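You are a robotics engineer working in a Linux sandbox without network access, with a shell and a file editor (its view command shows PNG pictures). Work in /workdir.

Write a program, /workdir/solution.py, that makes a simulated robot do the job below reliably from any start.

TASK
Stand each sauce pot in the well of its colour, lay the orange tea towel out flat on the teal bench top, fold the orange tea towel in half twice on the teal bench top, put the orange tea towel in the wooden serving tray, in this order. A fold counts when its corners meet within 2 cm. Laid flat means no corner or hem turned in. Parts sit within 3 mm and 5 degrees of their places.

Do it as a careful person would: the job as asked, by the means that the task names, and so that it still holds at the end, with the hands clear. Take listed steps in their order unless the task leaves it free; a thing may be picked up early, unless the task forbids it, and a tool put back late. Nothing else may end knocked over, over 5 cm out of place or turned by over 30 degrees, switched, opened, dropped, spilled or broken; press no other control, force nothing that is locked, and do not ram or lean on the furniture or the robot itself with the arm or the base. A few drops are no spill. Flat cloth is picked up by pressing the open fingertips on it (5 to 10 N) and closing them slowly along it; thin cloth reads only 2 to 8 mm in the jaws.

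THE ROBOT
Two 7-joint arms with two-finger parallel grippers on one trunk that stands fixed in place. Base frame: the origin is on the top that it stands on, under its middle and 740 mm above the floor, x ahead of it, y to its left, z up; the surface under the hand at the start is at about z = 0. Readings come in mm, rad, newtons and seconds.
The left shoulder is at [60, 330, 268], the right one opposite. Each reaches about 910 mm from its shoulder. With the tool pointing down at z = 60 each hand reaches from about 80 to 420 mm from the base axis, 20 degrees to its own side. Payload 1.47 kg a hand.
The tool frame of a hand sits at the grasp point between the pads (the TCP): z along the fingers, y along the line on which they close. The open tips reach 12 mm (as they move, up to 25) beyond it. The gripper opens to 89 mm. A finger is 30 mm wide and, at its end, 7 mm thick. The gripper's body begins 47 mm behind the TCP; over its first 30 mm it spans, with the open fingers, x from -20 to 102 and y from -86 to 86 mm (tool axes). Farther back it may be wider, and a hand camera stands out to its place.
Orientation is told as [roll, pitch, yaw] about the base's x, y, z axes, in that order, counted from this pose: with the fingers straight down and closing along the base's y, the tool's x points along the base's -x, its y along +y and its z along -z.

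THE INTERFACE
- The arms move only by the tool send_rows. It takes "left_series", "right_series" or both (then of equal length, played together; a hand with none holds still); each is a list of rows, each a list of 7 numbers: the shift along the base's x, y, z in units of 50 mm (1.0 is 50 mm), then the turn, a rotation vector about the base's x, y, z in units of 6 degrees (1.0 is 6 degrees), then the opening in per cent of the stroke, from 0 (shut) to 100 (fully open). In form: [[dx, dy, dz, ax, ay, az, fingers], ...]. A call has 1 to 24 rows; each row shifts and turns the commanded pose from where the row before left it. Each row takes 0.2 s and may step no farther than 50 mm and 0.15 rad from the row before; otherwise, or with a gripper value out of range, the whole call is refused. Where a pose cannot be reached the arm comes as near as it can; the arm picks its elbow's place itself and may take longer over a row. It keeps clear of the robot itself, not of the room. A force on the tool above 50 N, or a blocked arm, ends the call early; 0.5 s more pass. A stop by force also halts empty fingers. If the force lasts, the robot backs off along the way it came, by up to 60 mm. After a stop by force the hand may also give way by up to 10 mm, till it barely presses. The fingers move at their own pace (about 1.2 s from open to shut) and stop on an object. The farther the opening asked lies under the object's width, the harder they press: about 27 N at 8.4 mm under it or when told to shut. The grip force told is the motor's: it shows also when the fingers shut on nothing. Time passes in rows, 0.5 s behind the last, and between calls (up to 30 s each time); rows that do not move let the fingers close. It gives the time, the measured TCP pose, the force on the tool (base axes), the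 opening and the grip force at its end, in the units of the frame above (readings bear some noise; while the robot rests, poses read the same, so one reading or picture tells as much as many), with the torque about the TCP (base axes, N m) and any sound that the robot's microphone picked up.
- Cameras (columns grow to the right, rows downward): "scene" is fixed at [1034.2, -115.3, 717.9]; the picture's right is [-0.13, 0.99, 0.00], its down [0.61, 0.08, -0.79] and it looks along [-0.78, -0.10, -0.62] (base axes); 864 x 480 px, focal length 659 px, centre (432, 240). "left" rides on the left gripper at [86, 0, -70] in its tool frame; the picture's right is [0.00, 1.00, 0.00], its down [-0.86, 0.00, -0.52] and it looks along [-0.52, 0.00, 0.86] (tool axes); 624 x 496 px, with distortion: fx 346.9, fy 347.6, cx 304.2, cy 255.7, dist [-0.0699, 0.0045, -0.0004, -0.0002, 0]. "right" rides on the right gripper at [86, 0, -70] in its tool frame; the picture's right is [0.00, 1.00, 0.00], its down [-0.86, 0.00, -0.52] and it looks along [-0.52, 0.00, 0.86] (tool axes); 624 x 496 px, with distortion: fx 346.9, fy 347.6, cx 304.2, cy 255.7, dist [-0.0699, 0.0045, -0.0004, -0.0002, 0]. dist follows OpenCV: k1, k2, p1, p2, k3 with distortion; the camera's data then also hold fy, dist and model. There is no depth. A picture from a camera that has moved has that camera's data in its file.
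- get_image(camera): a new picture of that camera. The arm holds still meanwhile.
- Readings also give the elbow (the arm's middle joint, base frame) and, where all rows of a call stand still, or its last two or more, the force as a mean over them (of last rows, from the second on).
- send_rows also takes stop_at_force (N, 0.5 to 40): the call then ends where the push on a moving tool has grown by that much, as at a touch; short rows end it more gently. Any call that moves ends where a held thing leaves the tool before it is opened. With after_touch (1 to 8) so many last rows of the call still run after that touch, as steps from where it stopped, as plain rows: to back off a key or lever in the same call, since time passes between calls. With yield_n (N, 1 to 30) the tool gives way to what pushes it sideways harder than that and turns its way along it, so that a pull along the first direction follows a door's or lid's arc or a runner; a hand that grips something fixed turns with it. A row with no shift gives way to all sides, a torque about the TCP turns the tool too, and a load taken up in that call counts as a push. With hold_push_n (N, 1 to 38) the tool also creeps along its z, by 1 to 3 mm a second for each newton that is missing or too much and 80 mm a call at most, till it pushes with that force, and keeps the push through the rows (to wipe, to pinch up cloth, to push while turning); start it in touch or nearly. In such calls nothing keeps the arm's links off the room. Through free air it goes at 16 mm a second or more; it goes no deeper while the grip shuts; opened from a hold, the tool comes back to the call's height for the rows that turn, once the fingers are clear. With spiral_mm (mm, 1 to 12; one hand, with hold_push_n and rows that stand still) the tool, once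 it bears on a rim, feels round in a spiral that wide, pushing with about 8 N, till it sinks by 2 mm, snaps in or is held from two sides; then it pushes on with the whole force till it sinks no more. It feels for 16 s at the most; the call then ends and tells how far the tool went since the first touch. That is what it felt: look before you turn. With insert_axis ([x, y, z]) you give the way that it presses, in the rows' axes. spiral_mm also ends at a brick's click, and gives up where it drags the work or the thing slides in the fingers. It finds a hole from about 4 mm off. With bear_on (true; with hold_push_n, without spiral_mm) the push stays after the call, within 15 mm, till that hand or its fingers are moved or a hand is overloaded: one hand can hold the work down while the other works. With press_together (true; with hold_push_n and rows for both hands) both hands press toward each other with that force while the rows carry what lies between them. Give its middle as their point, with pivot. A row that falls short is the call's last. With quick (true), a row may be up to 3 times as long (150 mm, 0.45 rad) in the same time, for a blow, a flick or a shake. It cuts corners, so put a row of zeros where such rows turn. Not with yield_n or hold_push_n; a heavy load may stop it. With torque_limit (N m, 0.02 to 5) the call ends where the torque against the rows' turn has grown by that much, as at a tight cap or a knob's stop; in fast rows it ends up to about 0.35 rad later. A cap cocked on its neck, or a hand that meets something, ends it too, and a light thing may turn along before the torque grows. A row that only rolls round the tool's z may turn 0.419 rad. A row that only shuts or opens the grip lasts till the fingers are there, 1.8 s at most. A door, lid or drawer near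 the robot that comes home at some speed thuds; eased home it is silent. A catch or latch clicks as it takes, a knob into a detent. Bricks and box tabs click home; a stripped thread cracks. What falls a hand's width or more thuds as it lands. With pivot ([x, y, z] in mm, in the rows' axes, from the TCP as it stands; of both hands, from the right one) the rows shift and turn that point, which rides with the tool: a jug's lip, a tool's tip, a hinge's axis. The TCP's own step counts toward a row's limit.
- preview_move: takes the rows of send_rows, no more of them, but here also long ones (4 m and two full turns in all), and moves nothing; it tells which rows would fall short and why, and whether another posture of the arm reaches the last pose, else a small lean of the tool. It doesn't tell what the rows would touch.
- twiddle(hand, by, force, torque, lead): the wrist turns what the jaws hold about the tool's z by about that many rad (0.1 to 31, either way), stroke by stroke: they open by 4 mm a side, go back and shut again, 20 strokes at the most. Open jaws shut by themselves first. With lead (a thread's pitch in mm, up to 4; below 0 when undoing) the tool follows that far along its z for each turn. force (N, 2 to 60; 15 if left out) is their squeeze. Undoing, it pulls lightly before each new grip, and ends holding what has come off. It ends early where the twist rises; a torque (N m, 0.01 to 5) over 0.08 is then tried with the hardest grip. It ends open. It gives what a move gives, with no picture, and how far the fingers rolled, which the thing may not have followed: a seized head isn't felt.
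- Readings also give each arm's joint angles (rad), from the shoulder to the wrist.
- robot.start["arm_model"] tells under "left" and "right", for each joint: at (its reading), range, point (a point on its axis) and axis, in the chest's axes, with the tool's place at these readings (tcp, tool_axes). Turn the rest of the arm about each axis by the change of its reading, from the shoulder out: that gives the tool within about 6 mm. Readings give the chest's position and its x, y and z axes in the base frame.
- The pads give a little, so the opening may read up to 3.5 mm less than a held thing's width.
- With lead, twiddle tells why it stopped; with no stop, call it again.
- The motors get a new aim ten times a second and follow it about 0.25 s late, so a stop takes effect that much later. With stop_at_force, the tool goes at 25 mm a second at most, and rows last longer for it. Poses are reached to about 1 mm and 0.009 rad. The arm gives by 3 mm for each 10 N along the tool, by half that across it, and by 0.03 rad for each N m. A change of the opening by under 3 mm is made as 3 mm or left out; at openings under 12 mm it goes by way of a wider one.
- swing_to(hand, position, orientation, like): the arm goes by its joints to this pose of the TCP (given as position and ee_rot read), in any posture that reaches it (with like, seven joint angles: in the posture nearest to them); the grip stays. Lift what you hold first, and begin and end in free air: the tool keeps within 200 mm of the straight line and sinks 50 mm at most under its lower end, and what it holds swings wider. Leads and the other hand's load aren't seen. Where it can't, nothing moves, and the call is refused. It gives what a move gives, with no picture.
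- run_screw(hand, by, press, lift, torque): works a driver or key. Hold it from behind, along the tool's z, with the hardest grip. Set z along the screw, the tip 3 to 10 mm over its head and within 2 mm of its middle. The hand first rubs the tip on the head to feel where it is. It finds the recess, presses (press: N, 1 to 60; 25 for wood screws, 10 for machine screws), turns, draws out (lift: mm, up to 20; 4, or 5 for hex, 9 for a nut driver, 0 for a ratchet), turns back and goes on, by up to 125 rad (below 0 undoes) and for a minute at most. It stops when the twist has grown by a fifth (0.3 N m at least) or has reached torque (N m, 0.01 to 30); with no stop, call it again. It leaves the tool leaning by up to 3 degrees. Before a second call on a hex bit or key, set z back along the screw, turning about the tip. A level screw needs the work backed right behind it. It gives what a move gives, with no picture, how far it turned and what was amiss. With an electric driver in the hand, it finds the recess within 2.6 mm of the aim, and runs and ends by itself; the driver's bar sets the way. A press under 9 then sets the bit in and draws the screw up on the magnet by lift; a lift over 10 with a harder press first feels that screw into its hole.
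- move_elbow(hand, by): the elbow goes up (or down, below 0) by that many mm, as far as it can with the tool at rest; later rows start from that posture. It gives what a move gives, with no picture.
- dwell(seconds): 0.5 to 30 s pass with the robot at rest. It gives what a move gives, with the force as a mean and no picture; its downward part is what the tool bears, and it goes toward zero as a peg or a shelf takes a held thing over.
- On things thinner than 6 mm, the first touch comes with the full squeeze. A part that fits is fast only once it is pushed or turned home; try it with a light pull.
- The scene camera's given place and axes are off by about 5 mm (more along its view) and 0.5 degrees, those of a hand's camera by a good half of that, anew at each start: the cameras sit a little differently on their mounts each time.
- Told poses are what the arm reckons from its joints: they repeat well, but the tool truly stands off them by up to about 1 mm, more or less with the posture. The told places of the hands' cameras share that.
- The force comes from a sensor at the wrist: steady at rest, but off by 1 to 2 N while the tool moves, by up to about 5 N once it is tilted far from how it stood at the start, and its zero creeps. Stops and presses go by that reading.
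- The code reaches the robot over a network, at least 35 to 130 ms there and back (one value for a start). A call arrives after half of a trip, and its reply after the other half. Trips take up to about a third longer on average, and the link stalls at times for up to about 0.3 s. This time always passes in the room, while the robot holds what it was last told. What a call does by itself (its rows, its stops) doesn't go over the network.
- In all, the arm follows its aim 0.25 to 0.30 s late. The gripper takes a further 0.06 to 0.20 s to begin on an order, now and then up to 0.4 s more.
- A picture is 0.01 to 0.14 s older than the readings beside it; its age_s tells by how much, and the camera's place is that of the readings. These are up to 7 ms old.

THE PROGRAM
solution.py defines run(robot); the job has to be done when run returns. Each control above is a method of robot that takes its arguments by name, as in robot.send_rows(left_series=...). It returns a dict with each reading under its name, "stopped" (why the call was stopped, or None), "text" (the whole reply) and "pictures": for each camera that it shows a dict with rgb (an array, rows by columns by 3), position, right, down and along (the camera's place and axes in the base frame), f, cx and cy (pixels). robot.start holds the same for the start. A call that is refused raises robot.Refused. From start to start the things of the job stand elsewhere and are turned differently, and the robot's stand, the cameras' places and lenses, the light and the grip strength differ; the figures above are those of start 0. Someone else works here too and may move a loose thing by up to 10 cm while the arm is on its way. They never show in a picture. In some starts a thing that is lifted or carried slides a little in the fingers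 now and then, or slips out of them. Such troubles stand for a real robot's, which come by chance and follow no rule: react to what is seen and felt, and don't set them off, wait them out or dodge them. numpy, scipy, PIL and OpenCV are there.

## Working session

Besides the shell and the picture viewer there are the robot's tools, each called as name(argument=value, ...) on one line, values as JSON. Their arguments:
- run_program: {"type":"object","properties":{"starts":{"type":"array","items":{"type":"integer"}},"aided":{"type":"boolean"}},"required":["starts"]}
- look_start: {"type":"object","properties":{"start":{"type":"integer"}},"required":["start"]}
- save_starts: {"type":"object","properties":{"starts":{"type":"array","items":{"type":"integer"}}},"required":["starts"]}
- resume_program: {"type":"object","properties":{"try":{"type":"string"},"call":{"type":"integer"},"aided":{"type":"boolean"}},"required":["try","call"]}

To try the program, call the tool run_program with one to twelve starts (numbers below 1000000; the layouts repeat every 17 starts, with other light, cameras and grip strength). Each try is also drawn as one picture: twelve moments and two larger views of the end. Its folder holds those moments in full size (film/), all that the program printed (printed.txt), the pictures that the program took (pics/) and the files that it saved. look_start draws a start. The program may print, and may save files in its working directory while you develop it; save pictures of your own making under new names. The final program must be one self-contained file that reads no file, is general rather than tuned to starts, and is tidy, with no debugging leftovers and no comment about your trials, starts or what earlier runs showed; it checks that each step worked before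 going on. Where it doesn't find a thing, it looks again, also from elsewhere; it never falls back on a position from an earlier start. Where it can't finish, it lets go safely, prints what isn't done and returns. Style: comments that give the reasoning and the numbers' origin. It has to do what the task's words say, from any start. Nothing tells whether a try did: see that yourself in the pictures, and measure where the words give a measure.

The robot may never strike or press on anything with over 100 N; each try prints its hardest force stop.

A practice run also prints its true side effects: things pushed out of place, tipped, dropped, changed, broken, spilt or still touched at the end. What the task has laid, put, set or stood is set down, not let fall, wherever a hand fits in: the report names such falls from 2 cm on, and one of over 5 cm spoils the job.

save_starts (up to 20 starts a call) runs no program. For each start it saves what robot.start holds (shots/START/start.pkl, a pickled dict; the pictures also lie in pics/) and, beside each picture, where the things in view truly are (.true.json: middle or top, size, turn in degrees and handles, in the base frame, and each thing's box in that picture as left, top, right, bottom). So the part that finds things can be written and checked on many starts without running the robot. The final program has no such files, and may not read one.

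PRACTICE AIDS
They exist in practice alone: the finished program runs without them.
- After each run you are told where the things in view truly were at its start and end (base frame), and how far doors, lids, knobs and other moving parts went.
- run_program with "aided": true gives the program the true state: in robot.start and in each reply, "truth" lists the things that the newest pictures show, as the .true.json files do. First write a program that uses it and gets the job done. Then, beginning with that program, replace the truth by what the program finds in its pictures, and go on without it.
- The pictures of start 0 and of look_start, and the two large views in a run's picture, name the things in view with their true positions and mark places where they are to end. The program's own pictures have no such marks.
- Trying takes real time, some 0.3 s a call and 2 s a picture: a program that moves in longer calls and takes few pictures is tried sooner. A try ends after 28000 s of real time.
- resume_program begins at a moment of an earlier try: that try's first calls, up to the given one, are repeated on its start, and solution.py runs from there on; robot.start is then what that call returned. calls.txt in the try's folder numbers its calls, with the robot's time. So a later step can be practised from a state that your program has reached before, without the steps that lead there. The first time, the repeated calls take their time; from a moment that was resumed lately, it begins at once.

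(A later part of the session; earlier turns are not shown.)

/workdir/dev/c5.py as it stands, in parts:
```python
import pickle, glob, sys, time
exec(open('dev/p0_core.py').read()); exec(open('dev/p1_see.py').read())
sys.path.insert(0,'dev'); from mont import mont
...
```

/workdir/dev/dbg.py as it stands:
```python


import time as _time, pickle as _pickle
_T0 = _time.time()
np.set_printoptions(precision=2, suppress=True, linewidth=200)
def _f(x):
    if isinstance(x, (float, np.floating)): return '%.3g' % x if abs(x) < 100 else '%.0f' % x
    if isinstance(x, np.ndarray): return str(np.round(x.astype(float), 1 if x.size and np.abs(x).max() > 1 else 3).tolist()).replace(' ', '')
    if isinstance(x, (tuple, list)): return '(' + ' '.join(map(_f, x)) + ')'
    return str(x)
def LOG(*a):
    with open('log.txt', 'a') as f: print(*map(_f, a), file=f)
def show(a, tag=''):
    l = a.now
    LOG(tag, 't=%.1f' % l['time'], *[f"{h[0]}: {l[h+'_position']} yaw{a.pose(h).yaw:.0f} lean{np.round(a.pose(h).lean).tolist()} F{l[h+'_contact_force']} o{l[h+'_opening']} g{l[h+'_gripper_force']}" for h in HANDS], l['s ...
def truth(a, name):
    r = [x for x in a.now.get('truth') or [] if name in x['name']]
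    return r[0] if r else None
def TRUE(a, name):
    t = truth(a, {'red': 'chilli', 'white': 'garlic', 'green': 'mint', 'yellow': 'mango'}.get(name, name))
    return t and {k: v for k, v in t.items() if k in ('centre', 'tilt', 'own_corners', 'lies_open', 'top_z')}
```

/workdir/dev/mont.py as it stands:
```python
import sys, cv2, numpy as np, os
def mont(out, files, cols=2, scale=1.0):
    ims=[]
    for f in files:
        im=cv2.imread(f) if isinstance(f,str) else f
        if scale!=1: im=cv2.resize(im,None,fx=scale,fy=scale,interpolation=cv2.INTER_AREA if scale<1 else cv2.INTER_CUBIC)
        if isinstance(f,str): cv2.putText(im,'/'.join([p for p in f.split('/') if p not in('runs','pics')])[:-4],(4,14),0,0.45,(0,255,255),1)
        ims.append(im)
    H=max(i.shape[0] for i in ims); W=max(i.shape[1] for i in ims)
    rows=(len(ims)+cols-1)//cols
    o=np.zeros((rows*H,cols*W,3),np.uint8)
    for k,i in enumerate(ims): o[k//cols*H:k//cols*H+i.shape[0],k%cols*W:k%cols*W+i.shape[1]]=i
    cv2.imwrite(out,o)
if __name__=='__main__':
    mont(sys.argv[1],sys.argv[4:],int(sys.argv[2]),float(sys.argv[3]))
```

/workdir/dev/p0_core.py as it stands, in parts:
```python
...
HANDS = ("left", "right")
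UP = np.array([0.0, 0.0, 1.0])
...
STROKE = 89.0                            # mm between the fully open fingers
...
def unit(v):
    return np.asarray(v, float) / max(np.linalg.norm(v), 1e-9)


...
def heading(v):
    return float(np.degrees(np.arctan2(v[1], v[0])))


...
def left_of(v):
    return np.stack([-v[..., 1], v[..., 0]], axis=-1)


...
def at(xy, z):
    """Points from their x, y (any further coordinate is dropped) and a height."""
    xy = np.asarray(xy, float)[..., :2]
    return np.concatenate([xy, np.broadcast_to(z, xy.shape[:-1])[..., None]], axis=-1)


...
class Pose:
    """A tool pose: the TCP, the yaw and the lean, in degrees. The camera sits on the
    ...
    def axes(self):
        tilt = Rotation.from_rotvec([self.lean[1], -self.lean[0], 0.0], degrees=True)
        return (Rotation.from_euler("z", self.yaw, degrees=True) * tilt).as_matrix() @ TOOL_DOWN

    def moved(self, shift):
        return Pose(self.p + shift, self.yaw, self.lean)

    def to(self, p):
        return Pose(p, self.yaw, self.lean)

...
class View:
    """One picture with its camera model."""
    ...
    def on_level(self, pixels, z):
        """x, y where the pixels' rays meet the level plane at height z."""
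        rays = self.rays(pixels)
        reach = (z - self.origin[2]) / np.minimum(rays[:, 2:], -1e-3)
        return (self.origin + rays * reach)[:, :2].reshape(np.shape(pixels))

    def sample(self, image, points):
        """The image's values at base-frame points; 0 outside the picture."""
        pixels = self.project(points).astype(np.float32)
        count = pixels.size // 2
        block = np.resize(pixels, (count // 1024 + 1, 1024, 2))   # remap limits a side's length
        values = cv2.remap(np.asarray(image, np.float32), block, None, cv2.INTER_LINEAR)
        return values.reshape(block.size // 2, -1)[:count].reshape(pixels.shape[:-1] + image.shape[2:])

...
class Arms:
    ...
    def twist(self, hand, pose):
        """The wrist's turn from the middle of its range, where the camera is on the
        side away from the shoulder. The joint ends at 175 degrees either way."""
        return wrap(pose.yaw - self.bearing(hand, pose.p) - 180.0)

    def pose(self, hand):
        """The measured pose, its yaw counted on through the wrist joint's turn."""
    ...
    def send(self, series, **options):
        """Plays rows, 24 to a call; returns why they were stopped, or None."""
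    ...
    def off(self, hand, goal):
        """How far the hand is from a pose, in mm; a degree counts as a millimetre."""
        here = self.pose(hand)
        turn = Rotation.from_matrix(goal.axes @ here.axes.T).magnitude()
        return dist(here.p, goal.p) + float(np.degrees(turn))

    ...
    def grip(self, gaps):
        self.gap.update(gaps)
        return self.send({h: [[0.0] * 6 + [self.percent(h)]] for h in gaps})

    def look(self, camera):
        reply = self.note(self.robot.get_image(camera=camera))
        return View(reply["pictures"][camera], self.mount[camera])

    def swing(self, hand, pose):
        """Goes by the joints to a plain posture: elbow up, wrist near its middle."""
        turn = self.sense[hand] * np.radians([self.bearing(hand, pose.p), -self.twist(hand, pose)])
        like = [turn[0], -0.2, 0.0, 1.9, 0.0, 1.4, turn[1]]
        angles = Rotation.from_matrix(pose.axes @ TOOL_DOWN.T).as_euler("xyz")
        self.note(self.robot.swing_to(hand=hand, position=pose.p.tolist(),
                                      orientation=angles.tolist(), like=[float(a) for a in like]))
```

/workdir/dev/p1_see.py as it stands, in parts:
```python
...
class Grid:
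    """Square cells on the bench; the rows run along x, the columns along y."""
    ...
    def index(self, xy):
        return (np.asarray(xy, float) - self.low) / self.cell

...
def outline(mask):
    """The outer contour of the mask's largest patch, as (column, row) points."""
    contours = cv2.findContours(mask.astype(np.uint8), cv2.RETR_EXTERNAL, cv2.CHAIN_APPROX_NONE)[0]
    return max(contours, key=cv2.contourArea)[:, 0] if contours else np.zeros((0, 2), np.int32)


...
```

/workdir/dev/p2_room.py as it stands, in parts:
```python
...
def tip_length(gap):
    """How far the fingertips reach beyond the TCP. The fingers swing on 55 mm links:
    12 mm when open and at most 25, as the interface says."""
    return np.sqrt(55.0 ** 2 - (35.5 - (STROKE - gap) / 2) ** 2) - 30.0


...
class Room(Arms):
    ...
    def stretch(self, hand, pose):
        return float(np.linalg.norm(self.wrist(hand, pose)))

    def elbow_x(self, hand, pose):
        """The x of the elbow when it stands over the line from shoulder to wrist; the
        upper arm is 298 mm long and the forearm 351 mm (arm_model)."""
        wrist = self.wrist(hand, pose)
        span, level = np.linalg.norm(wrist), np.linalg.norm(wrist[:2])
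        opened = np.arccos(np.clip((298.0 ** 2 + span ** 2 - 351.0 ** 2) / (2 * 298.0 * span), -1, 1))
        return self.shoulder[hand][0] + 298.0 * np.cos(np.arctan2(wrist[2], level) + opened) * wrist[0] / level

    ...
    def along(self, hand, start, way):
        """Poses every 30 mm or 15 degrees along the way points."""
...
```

View /workdir/v/a.png

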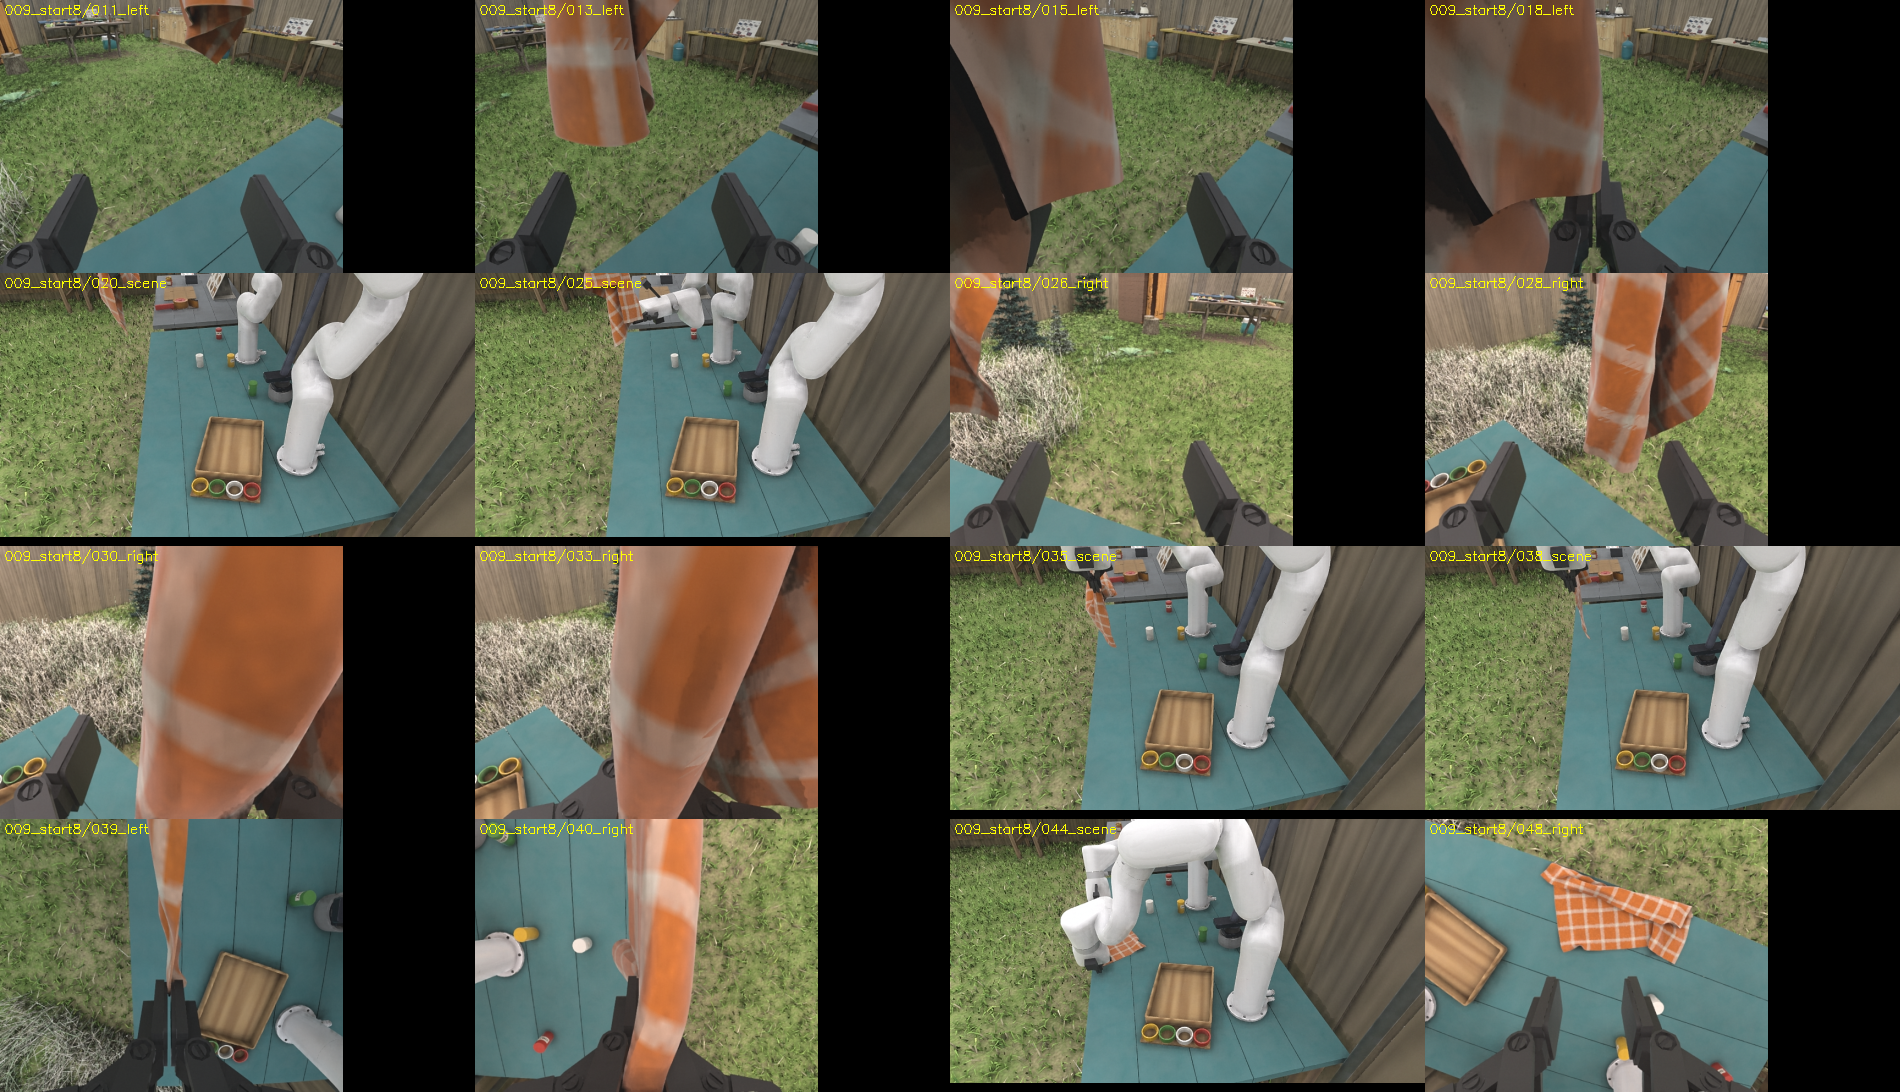

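```bash
cd /workdir && cat > dev/top.py <<'E'
import sys, json, runpy, numpy as np, cv2, os
sys.path.insert(0,'/workdir/dev'); from mont import mont
src=''.join(open('/workdir/dev/'+f).read() for f in ('p0_core.py','p1_see.py')); exec(src)
def load(f):
    d=json.load(open(f[:-4]+'.json')); d['rgb']=cv2.imread(f)[:,:,::-1]
    return d
def top(f, mid=None, half=(200,260), cell=0.8, z=2):
    v=View(load(f))
    if mid is None:
        h,s,_=cv2.split(cv2.cvtColor(v.colour,cv2.COLOR_RGB2HSV)); m=(h>15)&(h<28)&(s>.52)
        m=ndimage.binary_closing(m,iterations=8); o=outline(m); P=v.on_level(o.astype(float),z); mid=(P.min(0)+P.max(0))/2
    g=Grid(np.array(mid)-half,np.array(mid)+half,cell)
    im=(v.sample(v.colour,at(g.xy,z)).clip(0,1)*255).astype(np.uint8)[:,:,::-1].copy()
    for x in range(-200,800,100):
        r=int(g.index((x,0))[0]); cv2.putText(im,str(x),(0,r+4),0,.4,(255,255,255),1)
    for y in range(-900,900,100):
        c=int(g.index((0,y))[1]); cv2.putText(im,'|'+str(y),(c-2,im.shape[0]-4),0,.4,(255,255,255),1)
    cv2.putText(im,'/'.join([p for p in f.split('/') if p not in('runs','pics')])[:-4],(30,14),0,0.45,(0,255,255),1)
    return im
if __name__=='__main__':
    mont(sys.argv[1],[top(f,cell=float(sys.argv[3])) for f in sys.argv[4:]],int(sys.argv[2]))
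E
cat runs/009_start8/pics/048_right.json | head -c 600; python3 dev/top.py v/a.png 2 0.8 runs/009_start8/pics/048_right.png runs/007_start{3,8,10}/pics/014_left.png
```

```text
{"position": [431.3, -84.0, 497.0], "right": [0.3433, -0.9393, -0.0054], "down": [-0.9269, -0.3397, 0.159], "along": [-0.1512, -0.0496, -0.9873], "f": 346.9, "cx": 304.2, "cy": 255.7, "fy": 347.6, "dist": [-0.0699, 0.0045, -0.0004, -0.0002, 0], "model": "radial", "age_s": 0.082}
```

View /workdir/v/a.png

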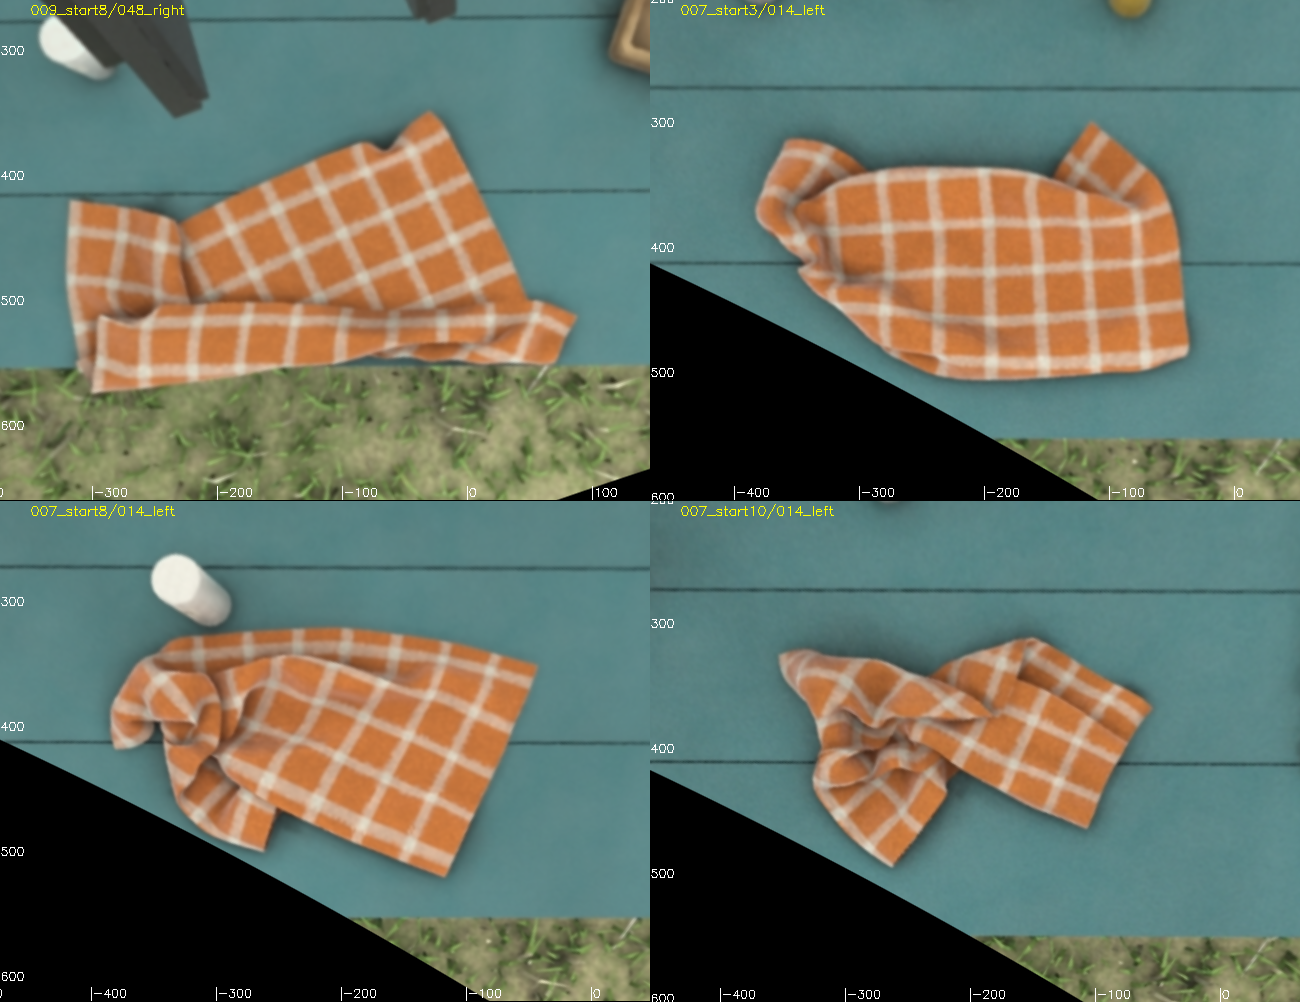

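```bash
cd /workdir && tail -2 runs/009_start8/calls.txt && cat > dev/tl.py <<'E'
class Chk(Room):
    def move(self, paths, step=48.0, **o):
        for h, p in paths.items():
            W = self.along(h, self.pose(h), [p] if isinstance(p, Pose) else list(p))
            e = min(self.elbow_x(h, q) for q in W); s = [self.stretch(h, q) for q in W]
            if e < -85 or max(s) > 635 or min(s) < 125: LOG('   WARN', h, e, min(s), max(s), W[-1].p, W[-1].lean)
        r = super().move(paths, step, **o)
        if r: LOG('   STOP', r[:90])
        for h, p in paths.items():
            g = p if isinstance(p, Pose) else p[-1]
            if not r and self.off(h, g) > 8: LOG('   OFF', h, self.pose(h).p, g.p, self.now['text'][:150])
        return r
def sh(a, h, tag):
    l = a.now; LOG(tag, h[0], 't=%.1f' % l['time'], np.array(l[h+'_position']), a.pose(h).lean, 'F', np.array(l[h+'_contact_force']), 'o', l[h+'_opening'], 'g', l[h+'_gripper_force'])
def tw(a, cam='scene'):
    a.look(cam); t = truth(a, 'towel')
    LOG('  towel', cam, t and (t['own_corners'], t['lies_open'], t['top_z']))
    return t
def best_yaw(a, h, xy, closing):
    return min((closing + 90, closing - 90), key=lambda y: abs(a.twist(h, Pose(at(xy, 0), y))))
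def pinch(a, h, xy, yaw, gap=40., push=7., n=8, lean=(0, 0)):
    a.gap[h] = gap
    g = Pose(np.zeros(3), yaw, lean); g = g.to(at(xy, 8) - tip_length(gap) * g.axes[:, 2])
    a.move({h: [g.moved(70 * UP), g]})
    still = lambda g: [0.]*6 + [100*g/STROKE]
    a.send({h: [still(gap)]*5}, hold_push_n=push); sh(a, h, ' pressed')
    a.send({h: [still(g) for g in np.linspace(gap, 0, n + 1)[1:]]}, hold_push_n=push); sh(a, h, ' closed')
    a.gap[h] = 0
def resume(robot):
    robot.start.setdefault('arm_model', None)
    a = Chk(robot)
    return a
E
cat > dev/t3.py <<'E'
def run(robot):
    LOG(list(robot.start))
    a = Chk(robot)
    a.swing('right', Pose((400, -330, 400), 180, (0, 0)))
    c0, c1 = np.array([417., -320]), np.array([345., -33])
    xy = c0 + (22, 32); pinch(a, 'right', xy, best_yaw(a, 'right', xy, 90)); a.look('right')
    e, s = unit((85, -195)), unit((150, 76))
    xy = c1 + 30 * s + 20 * e; pinch(a, 'left', xy, best_yaw(a, 'left', xy, heading(s))); a.look('left')
    P = {h: a.pose(h) for h in HANDS}
    a.move({h: P[h].moved(60 * UP) for h in HANDS}); [sh(a, h, 'lift') for h in HANDS]; a.look('left'); a.look('right')
    L, R = Pose((420, 10, 360), 90), Pose((420, -260, 360), 180)
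    a.move({'left': L, 'right': R}); tw(a)
    a.move({'right': R.moved((0, -150, 0))}, 10, stop_at_force=3.); [sh(a, h, 'stretch') for h in HANDS]; tw(a); a.look('left'); a.look('right')
    a.move({'right': a.pose('right').moved((0, 5, 0))})
    Q = {h: a.pose(h) for h in HANDS}
    a.move({h: [Q[h].to((520, Q[h].p[1], 310)), Q[h].to((500, Q[h].p[1], 260)), Q[h].to((250, Q[h].p[1], 30))] for h in HANDS}, 25); tw(a); a.look('left'); a.look('right')
    a.grip({'left': 40, 'right': 40})
    a.move({'left': [a.pose('left').moved((0, 0, 100)), Pose((400, 400, 400), 180)], 'right': [a.pose('right').moved((0, 0, 100)), Pose((400, -130, 400), 180, (-22, 0))]})
    tw(a, 'right')
E
cat > dev/b.sh <<'E'
cd /workdir; cat dev/p0_core.py dev/p1_see.py dev/p2_room.py dev/p3_pots.py dev/dbg.py "$@" > solution.py; python3 -c "import ast;ast.parse(open('solution.py').read())"; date
E
sh dev/b.sh dev/tl.py dev/t3.py; python3 dev/mock.py 8; grep WARN /tmp/mock/log.txt
```

```text
38 63.9 s send_rows
39 64.1 s get_image
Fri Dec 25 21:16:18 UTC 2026
8 t=31 26 [1005.8, 706.2, 471.3, 681.2]
   WARN right -161 133 418 [400.0,-130.0,400.0] [-22.0,0.0]
```

```bash
cd /workdir && sed -i "s/'right': \[a.pose('right').moved((0, 0, 100)), Pose/'right': [a.pose('right').moved((0, 0, 70)), a.pose('right').moved((170, 0, 120)), Pose/" dev/t3.py && sh dev/b.sh dev/tl.py dev/t3.py; python3 dev/mock.py 8; grep WARN /tmp/mock/log.txt
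```

```text
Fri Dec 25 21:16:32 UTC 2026
8 t=32 26 [1005.8, 706.2, 471.3, 681.2]
   WARN right -115 132 418 [400.0,-130.0,400.0] [-22.0,0.0]
```

resume_program(try="009_start8", call=39, aided=true)

```text
start 8: the program ran to its end; ended at 122 s after 26 calls; force stops 0; side effects: none; picture: runs/010_start8/film.png
truly, at the start (base frame, mm): wooden serving tray middle [260.0, 279.0, 16.0], turned -18.0 degrees; chilli sauce pot middle [164.0, -584.0, 30.0], turned 167.0 degrees; garlic sauce pot middle [301.0, -301.0, 30.0], turned 48.0 degrees; mint sauce pot middle [110.0, -31.0, 30.0], turned 45.0 degrees; mango sauce pot middle [155.0, -272.0, 30.0], turned -136.0 degrees; orange tea towel middle [415.0, -438.0, 26.0], its own corners [[493.0, -500.0, 11.0], [402.0, -470.0, 1.0], [469.0, -375.0, 16.0], [439.0, -513.0, 62.0]], 23% lying open; teal bench top top [200.0, -100.0, 0.0], turned 90.0 degrees; serving tray top [251.0, 249.0, 6.0], turned -18.0 degrees
truly, at the end (base frame, mm): wooden serving tray middle [260.0, 279.0, 16.0], turned -18.0 degrees; chilli sauce pot middle [164.0, -584.0, 30.0], turned 167.0 degrees; mint sauce pot middle [110.0, -31.0, 30.0], turned 45.0 degrees; mango sauce pot middle [155.0, -272.0, 30.0], turned -136.0 degrees; orange tea towel middle [330.0, -177.0, 8.0], its own corners [[231.0, -364.0, 1.0], [207.0, -4.0, 1.0], [471.0, -9.0, 1.0], [428.0, -344.0, 6.0]], 73% lying open; teal bench top top [200.0, -100.0, 0.0], turned 90.0 degrees; serving tray top [251.0, 249.0, 6.0], turned -18.0 degrees
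```

```bash
cd /workdir && cut -c1-200 runs/010_start8/log.txt; python3 dev/mont.py v/a.png 4 0.6 $(ls runs/010_start8/pics/*.png | tail -n 13| grep -v "^.*/000")
```

```text
(stopped text time left_position left_ee_rot left_contact_force left_torque left_opening left_gripper_force left_joint angles left_elbow right_position right_ee_rot right_contact_force right_torque ri
 pressed r t=72.6 [440.8,-288.3,26.5] [0.115,0.115] F [-1.1,-0.3,6.9] o 40 g 1
 closed r t=81.3 [440.5,-288.6,26.9] [-0.115,0.172] F [-1.3,-1.5,8.5] o 2.8 g 5
 pressed l t=87.5 [380.9,-37.5,26.0] [-0.115,-0.0] F [-1.3,1.2,7.5] o 40 g 0.4
 closed l t=96.2 [381.0,-37.8,26.7] [-0.115,0.115] F [0.0,0.6,7.0] o 4.7 g 3.3
lift l t=98.0 [379.0,-36.2,82.9] [-0.115,0.115] F [0.1,0.0,-0.1] o 1.9 g 28.3
lift r t=98.0 [439.0,-288.7,83.4] [0.172,0.229] F [-0.4,-0.3,0.2] o 2.8 g 5.4
  towel scene (((395 -267 320) (403 -13 304) (431 66 121) (480 -310 121)) 0.23 348)
   STOP stopped in row 9 (right hand): the force on the tool changed by as much as was asked; the 
stretch l t=104.4 [419.7,7.7,360.2] [-0.115,0.172] F [0.1,-2.5,-0.2] o 1.9 g 28.3
stretch r t=104.4 [419.9,-332.7,360.2] [0.115,-0.115] F [-0.5,2.0,0.3] o 2.8 g 5.4
  towel scene (((396 -339 321) (404 -16 303) (422 29 112) (462 -353 113)) 0.15 349)
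   WARN right -54.7 115 481 [250.0,-328.2,30.0] [0.115,-0.0]
  towel scene (((227 -344 1) (217 -18 1) (468 -7 1) (428 -344 6)) 0.72 43)
   WARN right -154 117 418 [400.0,-130.0,400.0] [-22.0,0.0]
  towel right (((231 -364 1) (207 -4 1) (471 -9 1) (428 -344 6)) 0.73 43)
```

View /workdir/v/a.png

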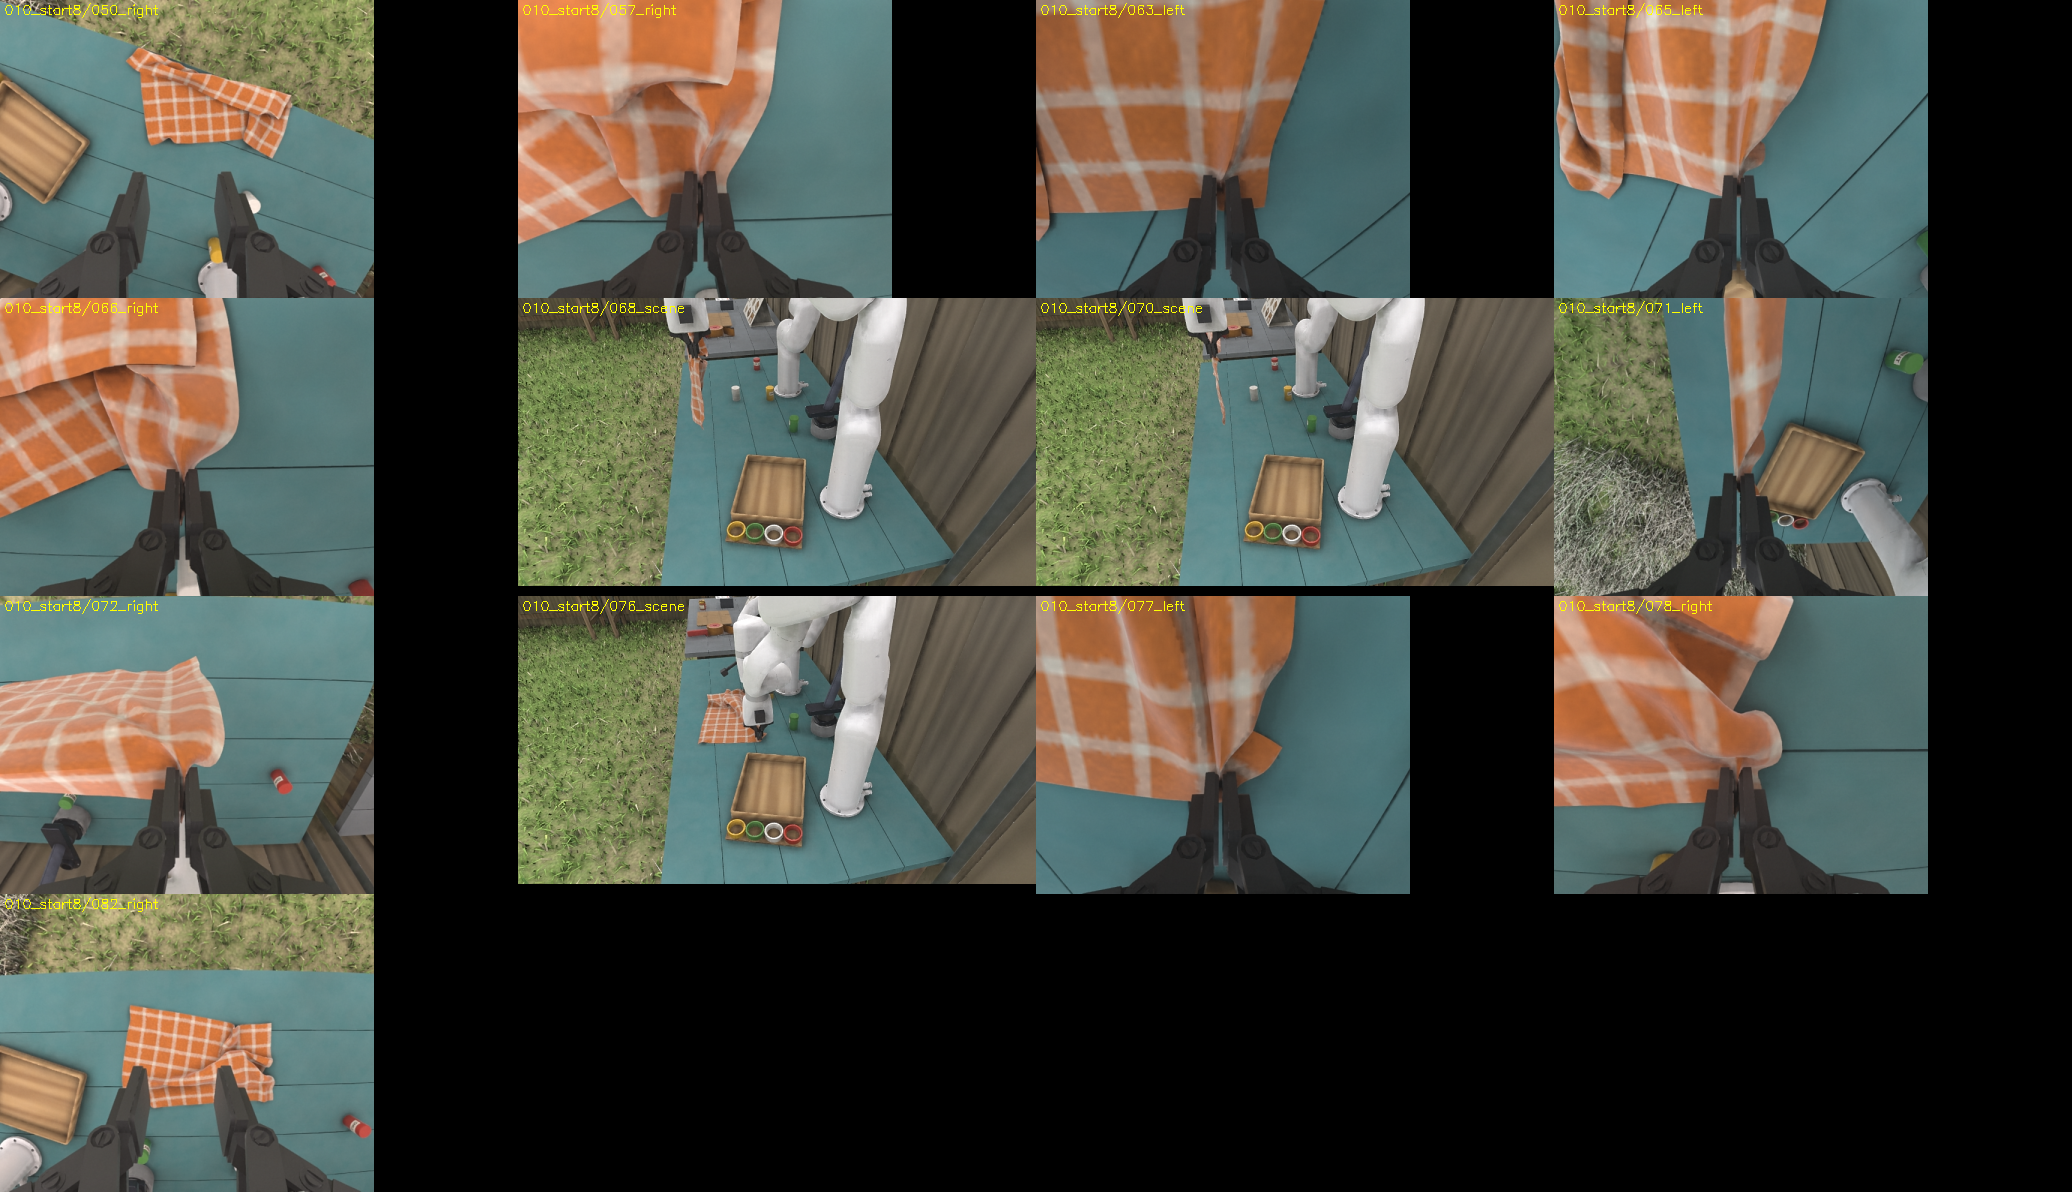

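```bash
cd /workdir && cat > dev/t4.py <<'E'
def view(a):
    a.gap.update(left=STROKE, right=STROKE)
    a.move({'left': [a.pose('left').moved((0, 0, 70)), Pose((420, 400, 300), 180)], 'right': [a.pose('right').moved((0, 0, 70)), a.pose('right').to((430, a.pose('right').p[1], 150)), Pose((400, -80, 380), 200, (-12, 0))]})
    return np.array(tw(a, 'right')['own_corners'])
def carry(a, ends, top, step=25):
    P = {h: a.pose(h) for h in ends}
    a.move({h: [P[h].to(at(P[h].p[:2] + (ends[h][:2] - P[h].p[:2]) * (1 - np.cos(t)) / 2, P[h].p[2] + (ends[h][2] - P[h].p[2]) * t / np.pi + top * np.sin(t))) for t in np.linspace(0, np.pi, 9)[1:]] for h in ends}, step)
def run(robot):
    a = Chk(robot)
    a.swing('right', Pose((400, -330, 400), 180, (0, 0)))
    c0, c1 = np.array([417., -320]), np.array([345., -33])
    xy = c0 + (30, 20); pinch(a, 'right', xy, best_yaw(a, 'right', xy, 0), n=4)
    e, s = unit((85, -195)), unit((150, 76))
    xy = c1 + 30 * s + 20 * e; pinch(a, 'left', xy, best_yaw(a, 'left', xy, heading(s)), n=4)
    P = {h: a.pose(h) for h in HANDS}
    a.move({h: P[h].moved(60 * UP) for h in HANDS}); [sh(a, h, 'lift') for h in HANDS]
    L, R = Pose((450, 92, 340), 90), Pose((450, -220, 340), 270)
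    a.move({'left': L, 'right': R})
    a.move({'right': R.moved((0, -100, 0))}, 10, stop_at_force=3.); [sh(a, h, 'stretch') for h in HANDS]; tw(a)
    a.move({'right': a.pose('right').moved((0, 5, 0))})
    Q = {h: a.pose(h) for h in HANDS}
    a.move({h: [Q[h].to((540, Q[h].p[1], 290)), Q[h].to((530, Q[h].p[1], 250)), Q[h].to((300, Q[h].p[1], 30))] for h in HANDS}, 25)
    a.grip({'left': 45, 'right': 45})
    C = view(a); sh(a, 'right', 'FLAT')
    F = C[np.argsort(-C[:, 0])[:2], :2]; F = F[np.argsort(-F[:, 1])]; B = C[np.argsort(C[:, 0])[:2], :2]; B = B[np.argsort(-B[:, 1])]
    ends = {}
    for h, f, b, o, ob in zip(HANDS, F, B, F[::-1], B[::-1]):
        u, v = unit(b - f), unit(o - f); xy = f + 30 * u + 20 * v
        pinch(a, h, xy, best_yaw(a, h, xy, heading(u)), n=4); ends[h] = at(b - 45 * u + 20 * unit(ob - b), 33)
    carry(a, ends, 75); [sh(a, h, 'over') for h in HANDS]; a.look('left'); a.look('right')
    a.grip({'left': 45, 'right': 45}); a.look('left'); a.look('right')
    C = view(a); sh(a, 'right', 'FOLD1')
    r = C[np.argsort(C[:, 1])[:2], :2].mean(0); l = C[np.argsort(C[:, 1])[2:], :2].mean(0); u = unit(l - r); v = -left_of(u)
    xy = r + 35 * u + 60 * v; pinch(a, 'right', xy, best_yaw(a, 'right', xy, heading(u)), gap=50, n=4); a.look('right')
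    carry(a, {'right': at(l - 55 * u + 60 * v, 38)}, 115); sh(a, 'right', 'over'); a.look('right'); tw(a)
    a.grip({'right': 55}); a.look('right')
    C = view(a); sh(a, 'right', 'FOLD2')
E
sh dev/b.sh dev/tl.py dev/t4.py; python3 dev/mock.py 8; grep WARN /tmp/mock/log.txt
```

```text
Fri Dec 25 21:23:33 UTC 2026
8 t=64 41 [1005.8, 706.2, 471.3, 681.2]
```

resume_program(try="009_start8", call=39, aided=true)

```text
start 8: the program ran to its end; ended at 158 s after 41 calls; force stops 0; side effects: none; picture: runs/011_start8/film.png
truly, at the start (base frame, mm): wooden serving tray middle [260.0, 279.0, 16.0], turned -18.0 degrees; chilli sauce pot middle [164.0, -584.0, 30.0], turned 167.0 degrees; garlic sauce pot middle [301.0, -301.0, 30.0], turned 48.0 degrees; mint sauce pot middle [110.0, -31.0, 30.0], turned 45.0 degrees; mango sauce pot middle [155.0, -272.0, 30.0], turned -136.0 degrees; orange tea towel middle [415.0, -438.0, 26.0], its own corners [[493.0, -500.0, 11.0], [402.0, -470.0, 1.0], [469.0, -375.0, 16.0], [439.0, -513.0, 62.0]], 23% lying open; teal bench top top [200.0, -100.0, 0.0], turned 90.0 degrees; serving tray top [251.0, 249.0, 6.0], turned -18.0 degrees
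truly, at the end (base frame, mm): wooden serving tray middle [257.0, 280.0, 16.0], turned -20.0 degrees; chilli sauce pot middle [164.0, -584.0, 30.0], turned 167.0 degrees; garlic sauce pot middle [301.0, -301.0, 30.0], turned 48.0 degrees; mint sauce pot middle [110.0, -31.0, 30.0], turned 45.0 degrees; mango sauce pot middle [155.0, -272.0, 30.0], turned -136.0 degrees; orange tea towel middle [360.0, 5.0, 8.0], its own corners [[409.0, -37.0, 9.0], [280.0, 99.0, 1.0], [339.0, 90.0, 34.0], [356.0, 16.0, 26.0]], 24% lying open; teal bench top top [200.0, -100.0, 0.0], turned 90.0 degrees; serving tray top [246.0, 251.0, 6.0], turned -20.0 degrees
```

```bash
cd /workdir && cut -c1-200 runs/011_start8/log.txt; python3 dev/mont.py v/a.png 4 0.55 $(ls runs/011_start8/pics/*.png | tail -n 12| grep -v "^.*/000")
```

```text
 pressed r t=73.5 [448.5,-300.1,26.0] [-0.115,0.286] F [-0.8,-1.1,6.9] o 40 g 0.7
 closed r t=80.8 [449.0,-300.5,27.0] [0.0,0.401] F [-0.2,0.1,5.9] o 2.8 g 7
 pressed l t=86.8 [380.2,-37.3,26.1] [-0.115,-0.0] F [-1.4,1.8,7.7] o 40 g 1.1
 closed l t=94.1 [381.3,-37.9,26.7] [-0.401,-0.115] F [0.4,0.5,7.0] o 2.8 g 6.7
lift l t=95.2 [379.0,-35.7,82.3] [-0.172,0.115] F [0.0,0.1,-0.3] o 2.8 g 5.8
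lift r t=95.2 [446.2,-300.5,83.5] [-0.0,0.172] F [-0.3,0.0,0.1] o 2.8 g 7.1
   STOP stopped in row 5 (right hand): the force on the tool changed by as much as was asked; the 
stretch l t=99.9 [449.6,89.5,340.6] [-0.115,-0.229] F [-0.1,-1.9,-0.2] o 2.8 g 6.3
stretch r t=99.9 [450.0,-256.1,339.5] [-0.0,0.172] F [-0.8,1.7,0.5] o 2.8 g 7.1
  towel scene (((438 -283 299) (433 106 308) (455 115 93) (463 -271 87)) 0.09 329)
  towel right (((271 -263 1) (278 94 1) (520 120 2) (526 -274 4)) 0.93 27)
FLAT r t=112.5 [400.9,-80.9,380.1] [-11.6,-0.1] F [-0.1,0.2,0.4] o 88.7 g 0.1
 pressed l t=117.7 [490.9,96.2,26.0] [0.229,-0.115] F [-1.8,1.5,7.7] o 40.3 g 1.1
 closed l t=121.1 [491.9,96.1,26.5] [-0.115,-0.0] F [-0.2,-0.4,6.8] o 2.8 g 28.1
 pressed r t=125.7 [496.6,-252.1,26.0] [-0.229,0.115] F [-1.9,-0.8,8.4] o 40.3 g 1.2
 closed r t=129.2 [496.7,-251.8,27.0] [-0.229,0.115] F [-1.5,0.0,6.6] o 2.5 g 27.7
over l t=133.1 [320.4,79.5,30.2] [0.0,0.0] F [-0.2,0.2,1.3] o 2.5 g 28
over r t=133.1 [315.0,-245.1,29.3] [-0.516,0.115] F [-0.3,-0.5,1.6] o 2.5 g 27.7
  towel right (((290 -279 4) (285 109 8) (356 103 10) (346 -267 9)) 0.5 26)
FOLD1 r t=140.5 [400.6,-79.4,379.7] [-11.8,-0.0] F [-0.7,0.2,0.3] o 88.3 g 0.1
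 pressed r t=144.9 [378.9,-238.6,25.4] [-0.172,-0.0] F [-2.0,-0.5,7.1] o 49.9 g 0.6
 closed r t=148.0 [379.8,-238.0,27.7] [-0.115,-0.0] F [-1.1,0.2,7.3] o 5.3 g 19
over r t=152.9 [378.8,50.4,35.8] [-0.0,-0.115] F [-0.2,-0.2,2.3] o 3.1 g 27.6
  towel scene (((413 -21 20) (281 99 1) (341 90 33) (362 26 23)) 0.24 44)
  towel right (((409 -37 9) (280 99 1) (339 90 34) (356 16 26)) 0.24 40)
FOLD2 r t=157.7 [399.7,-80.1,379.5] [-12.3,-0.1] F [0.1,-0.4,0.0] o 88.3 g 0.1
```

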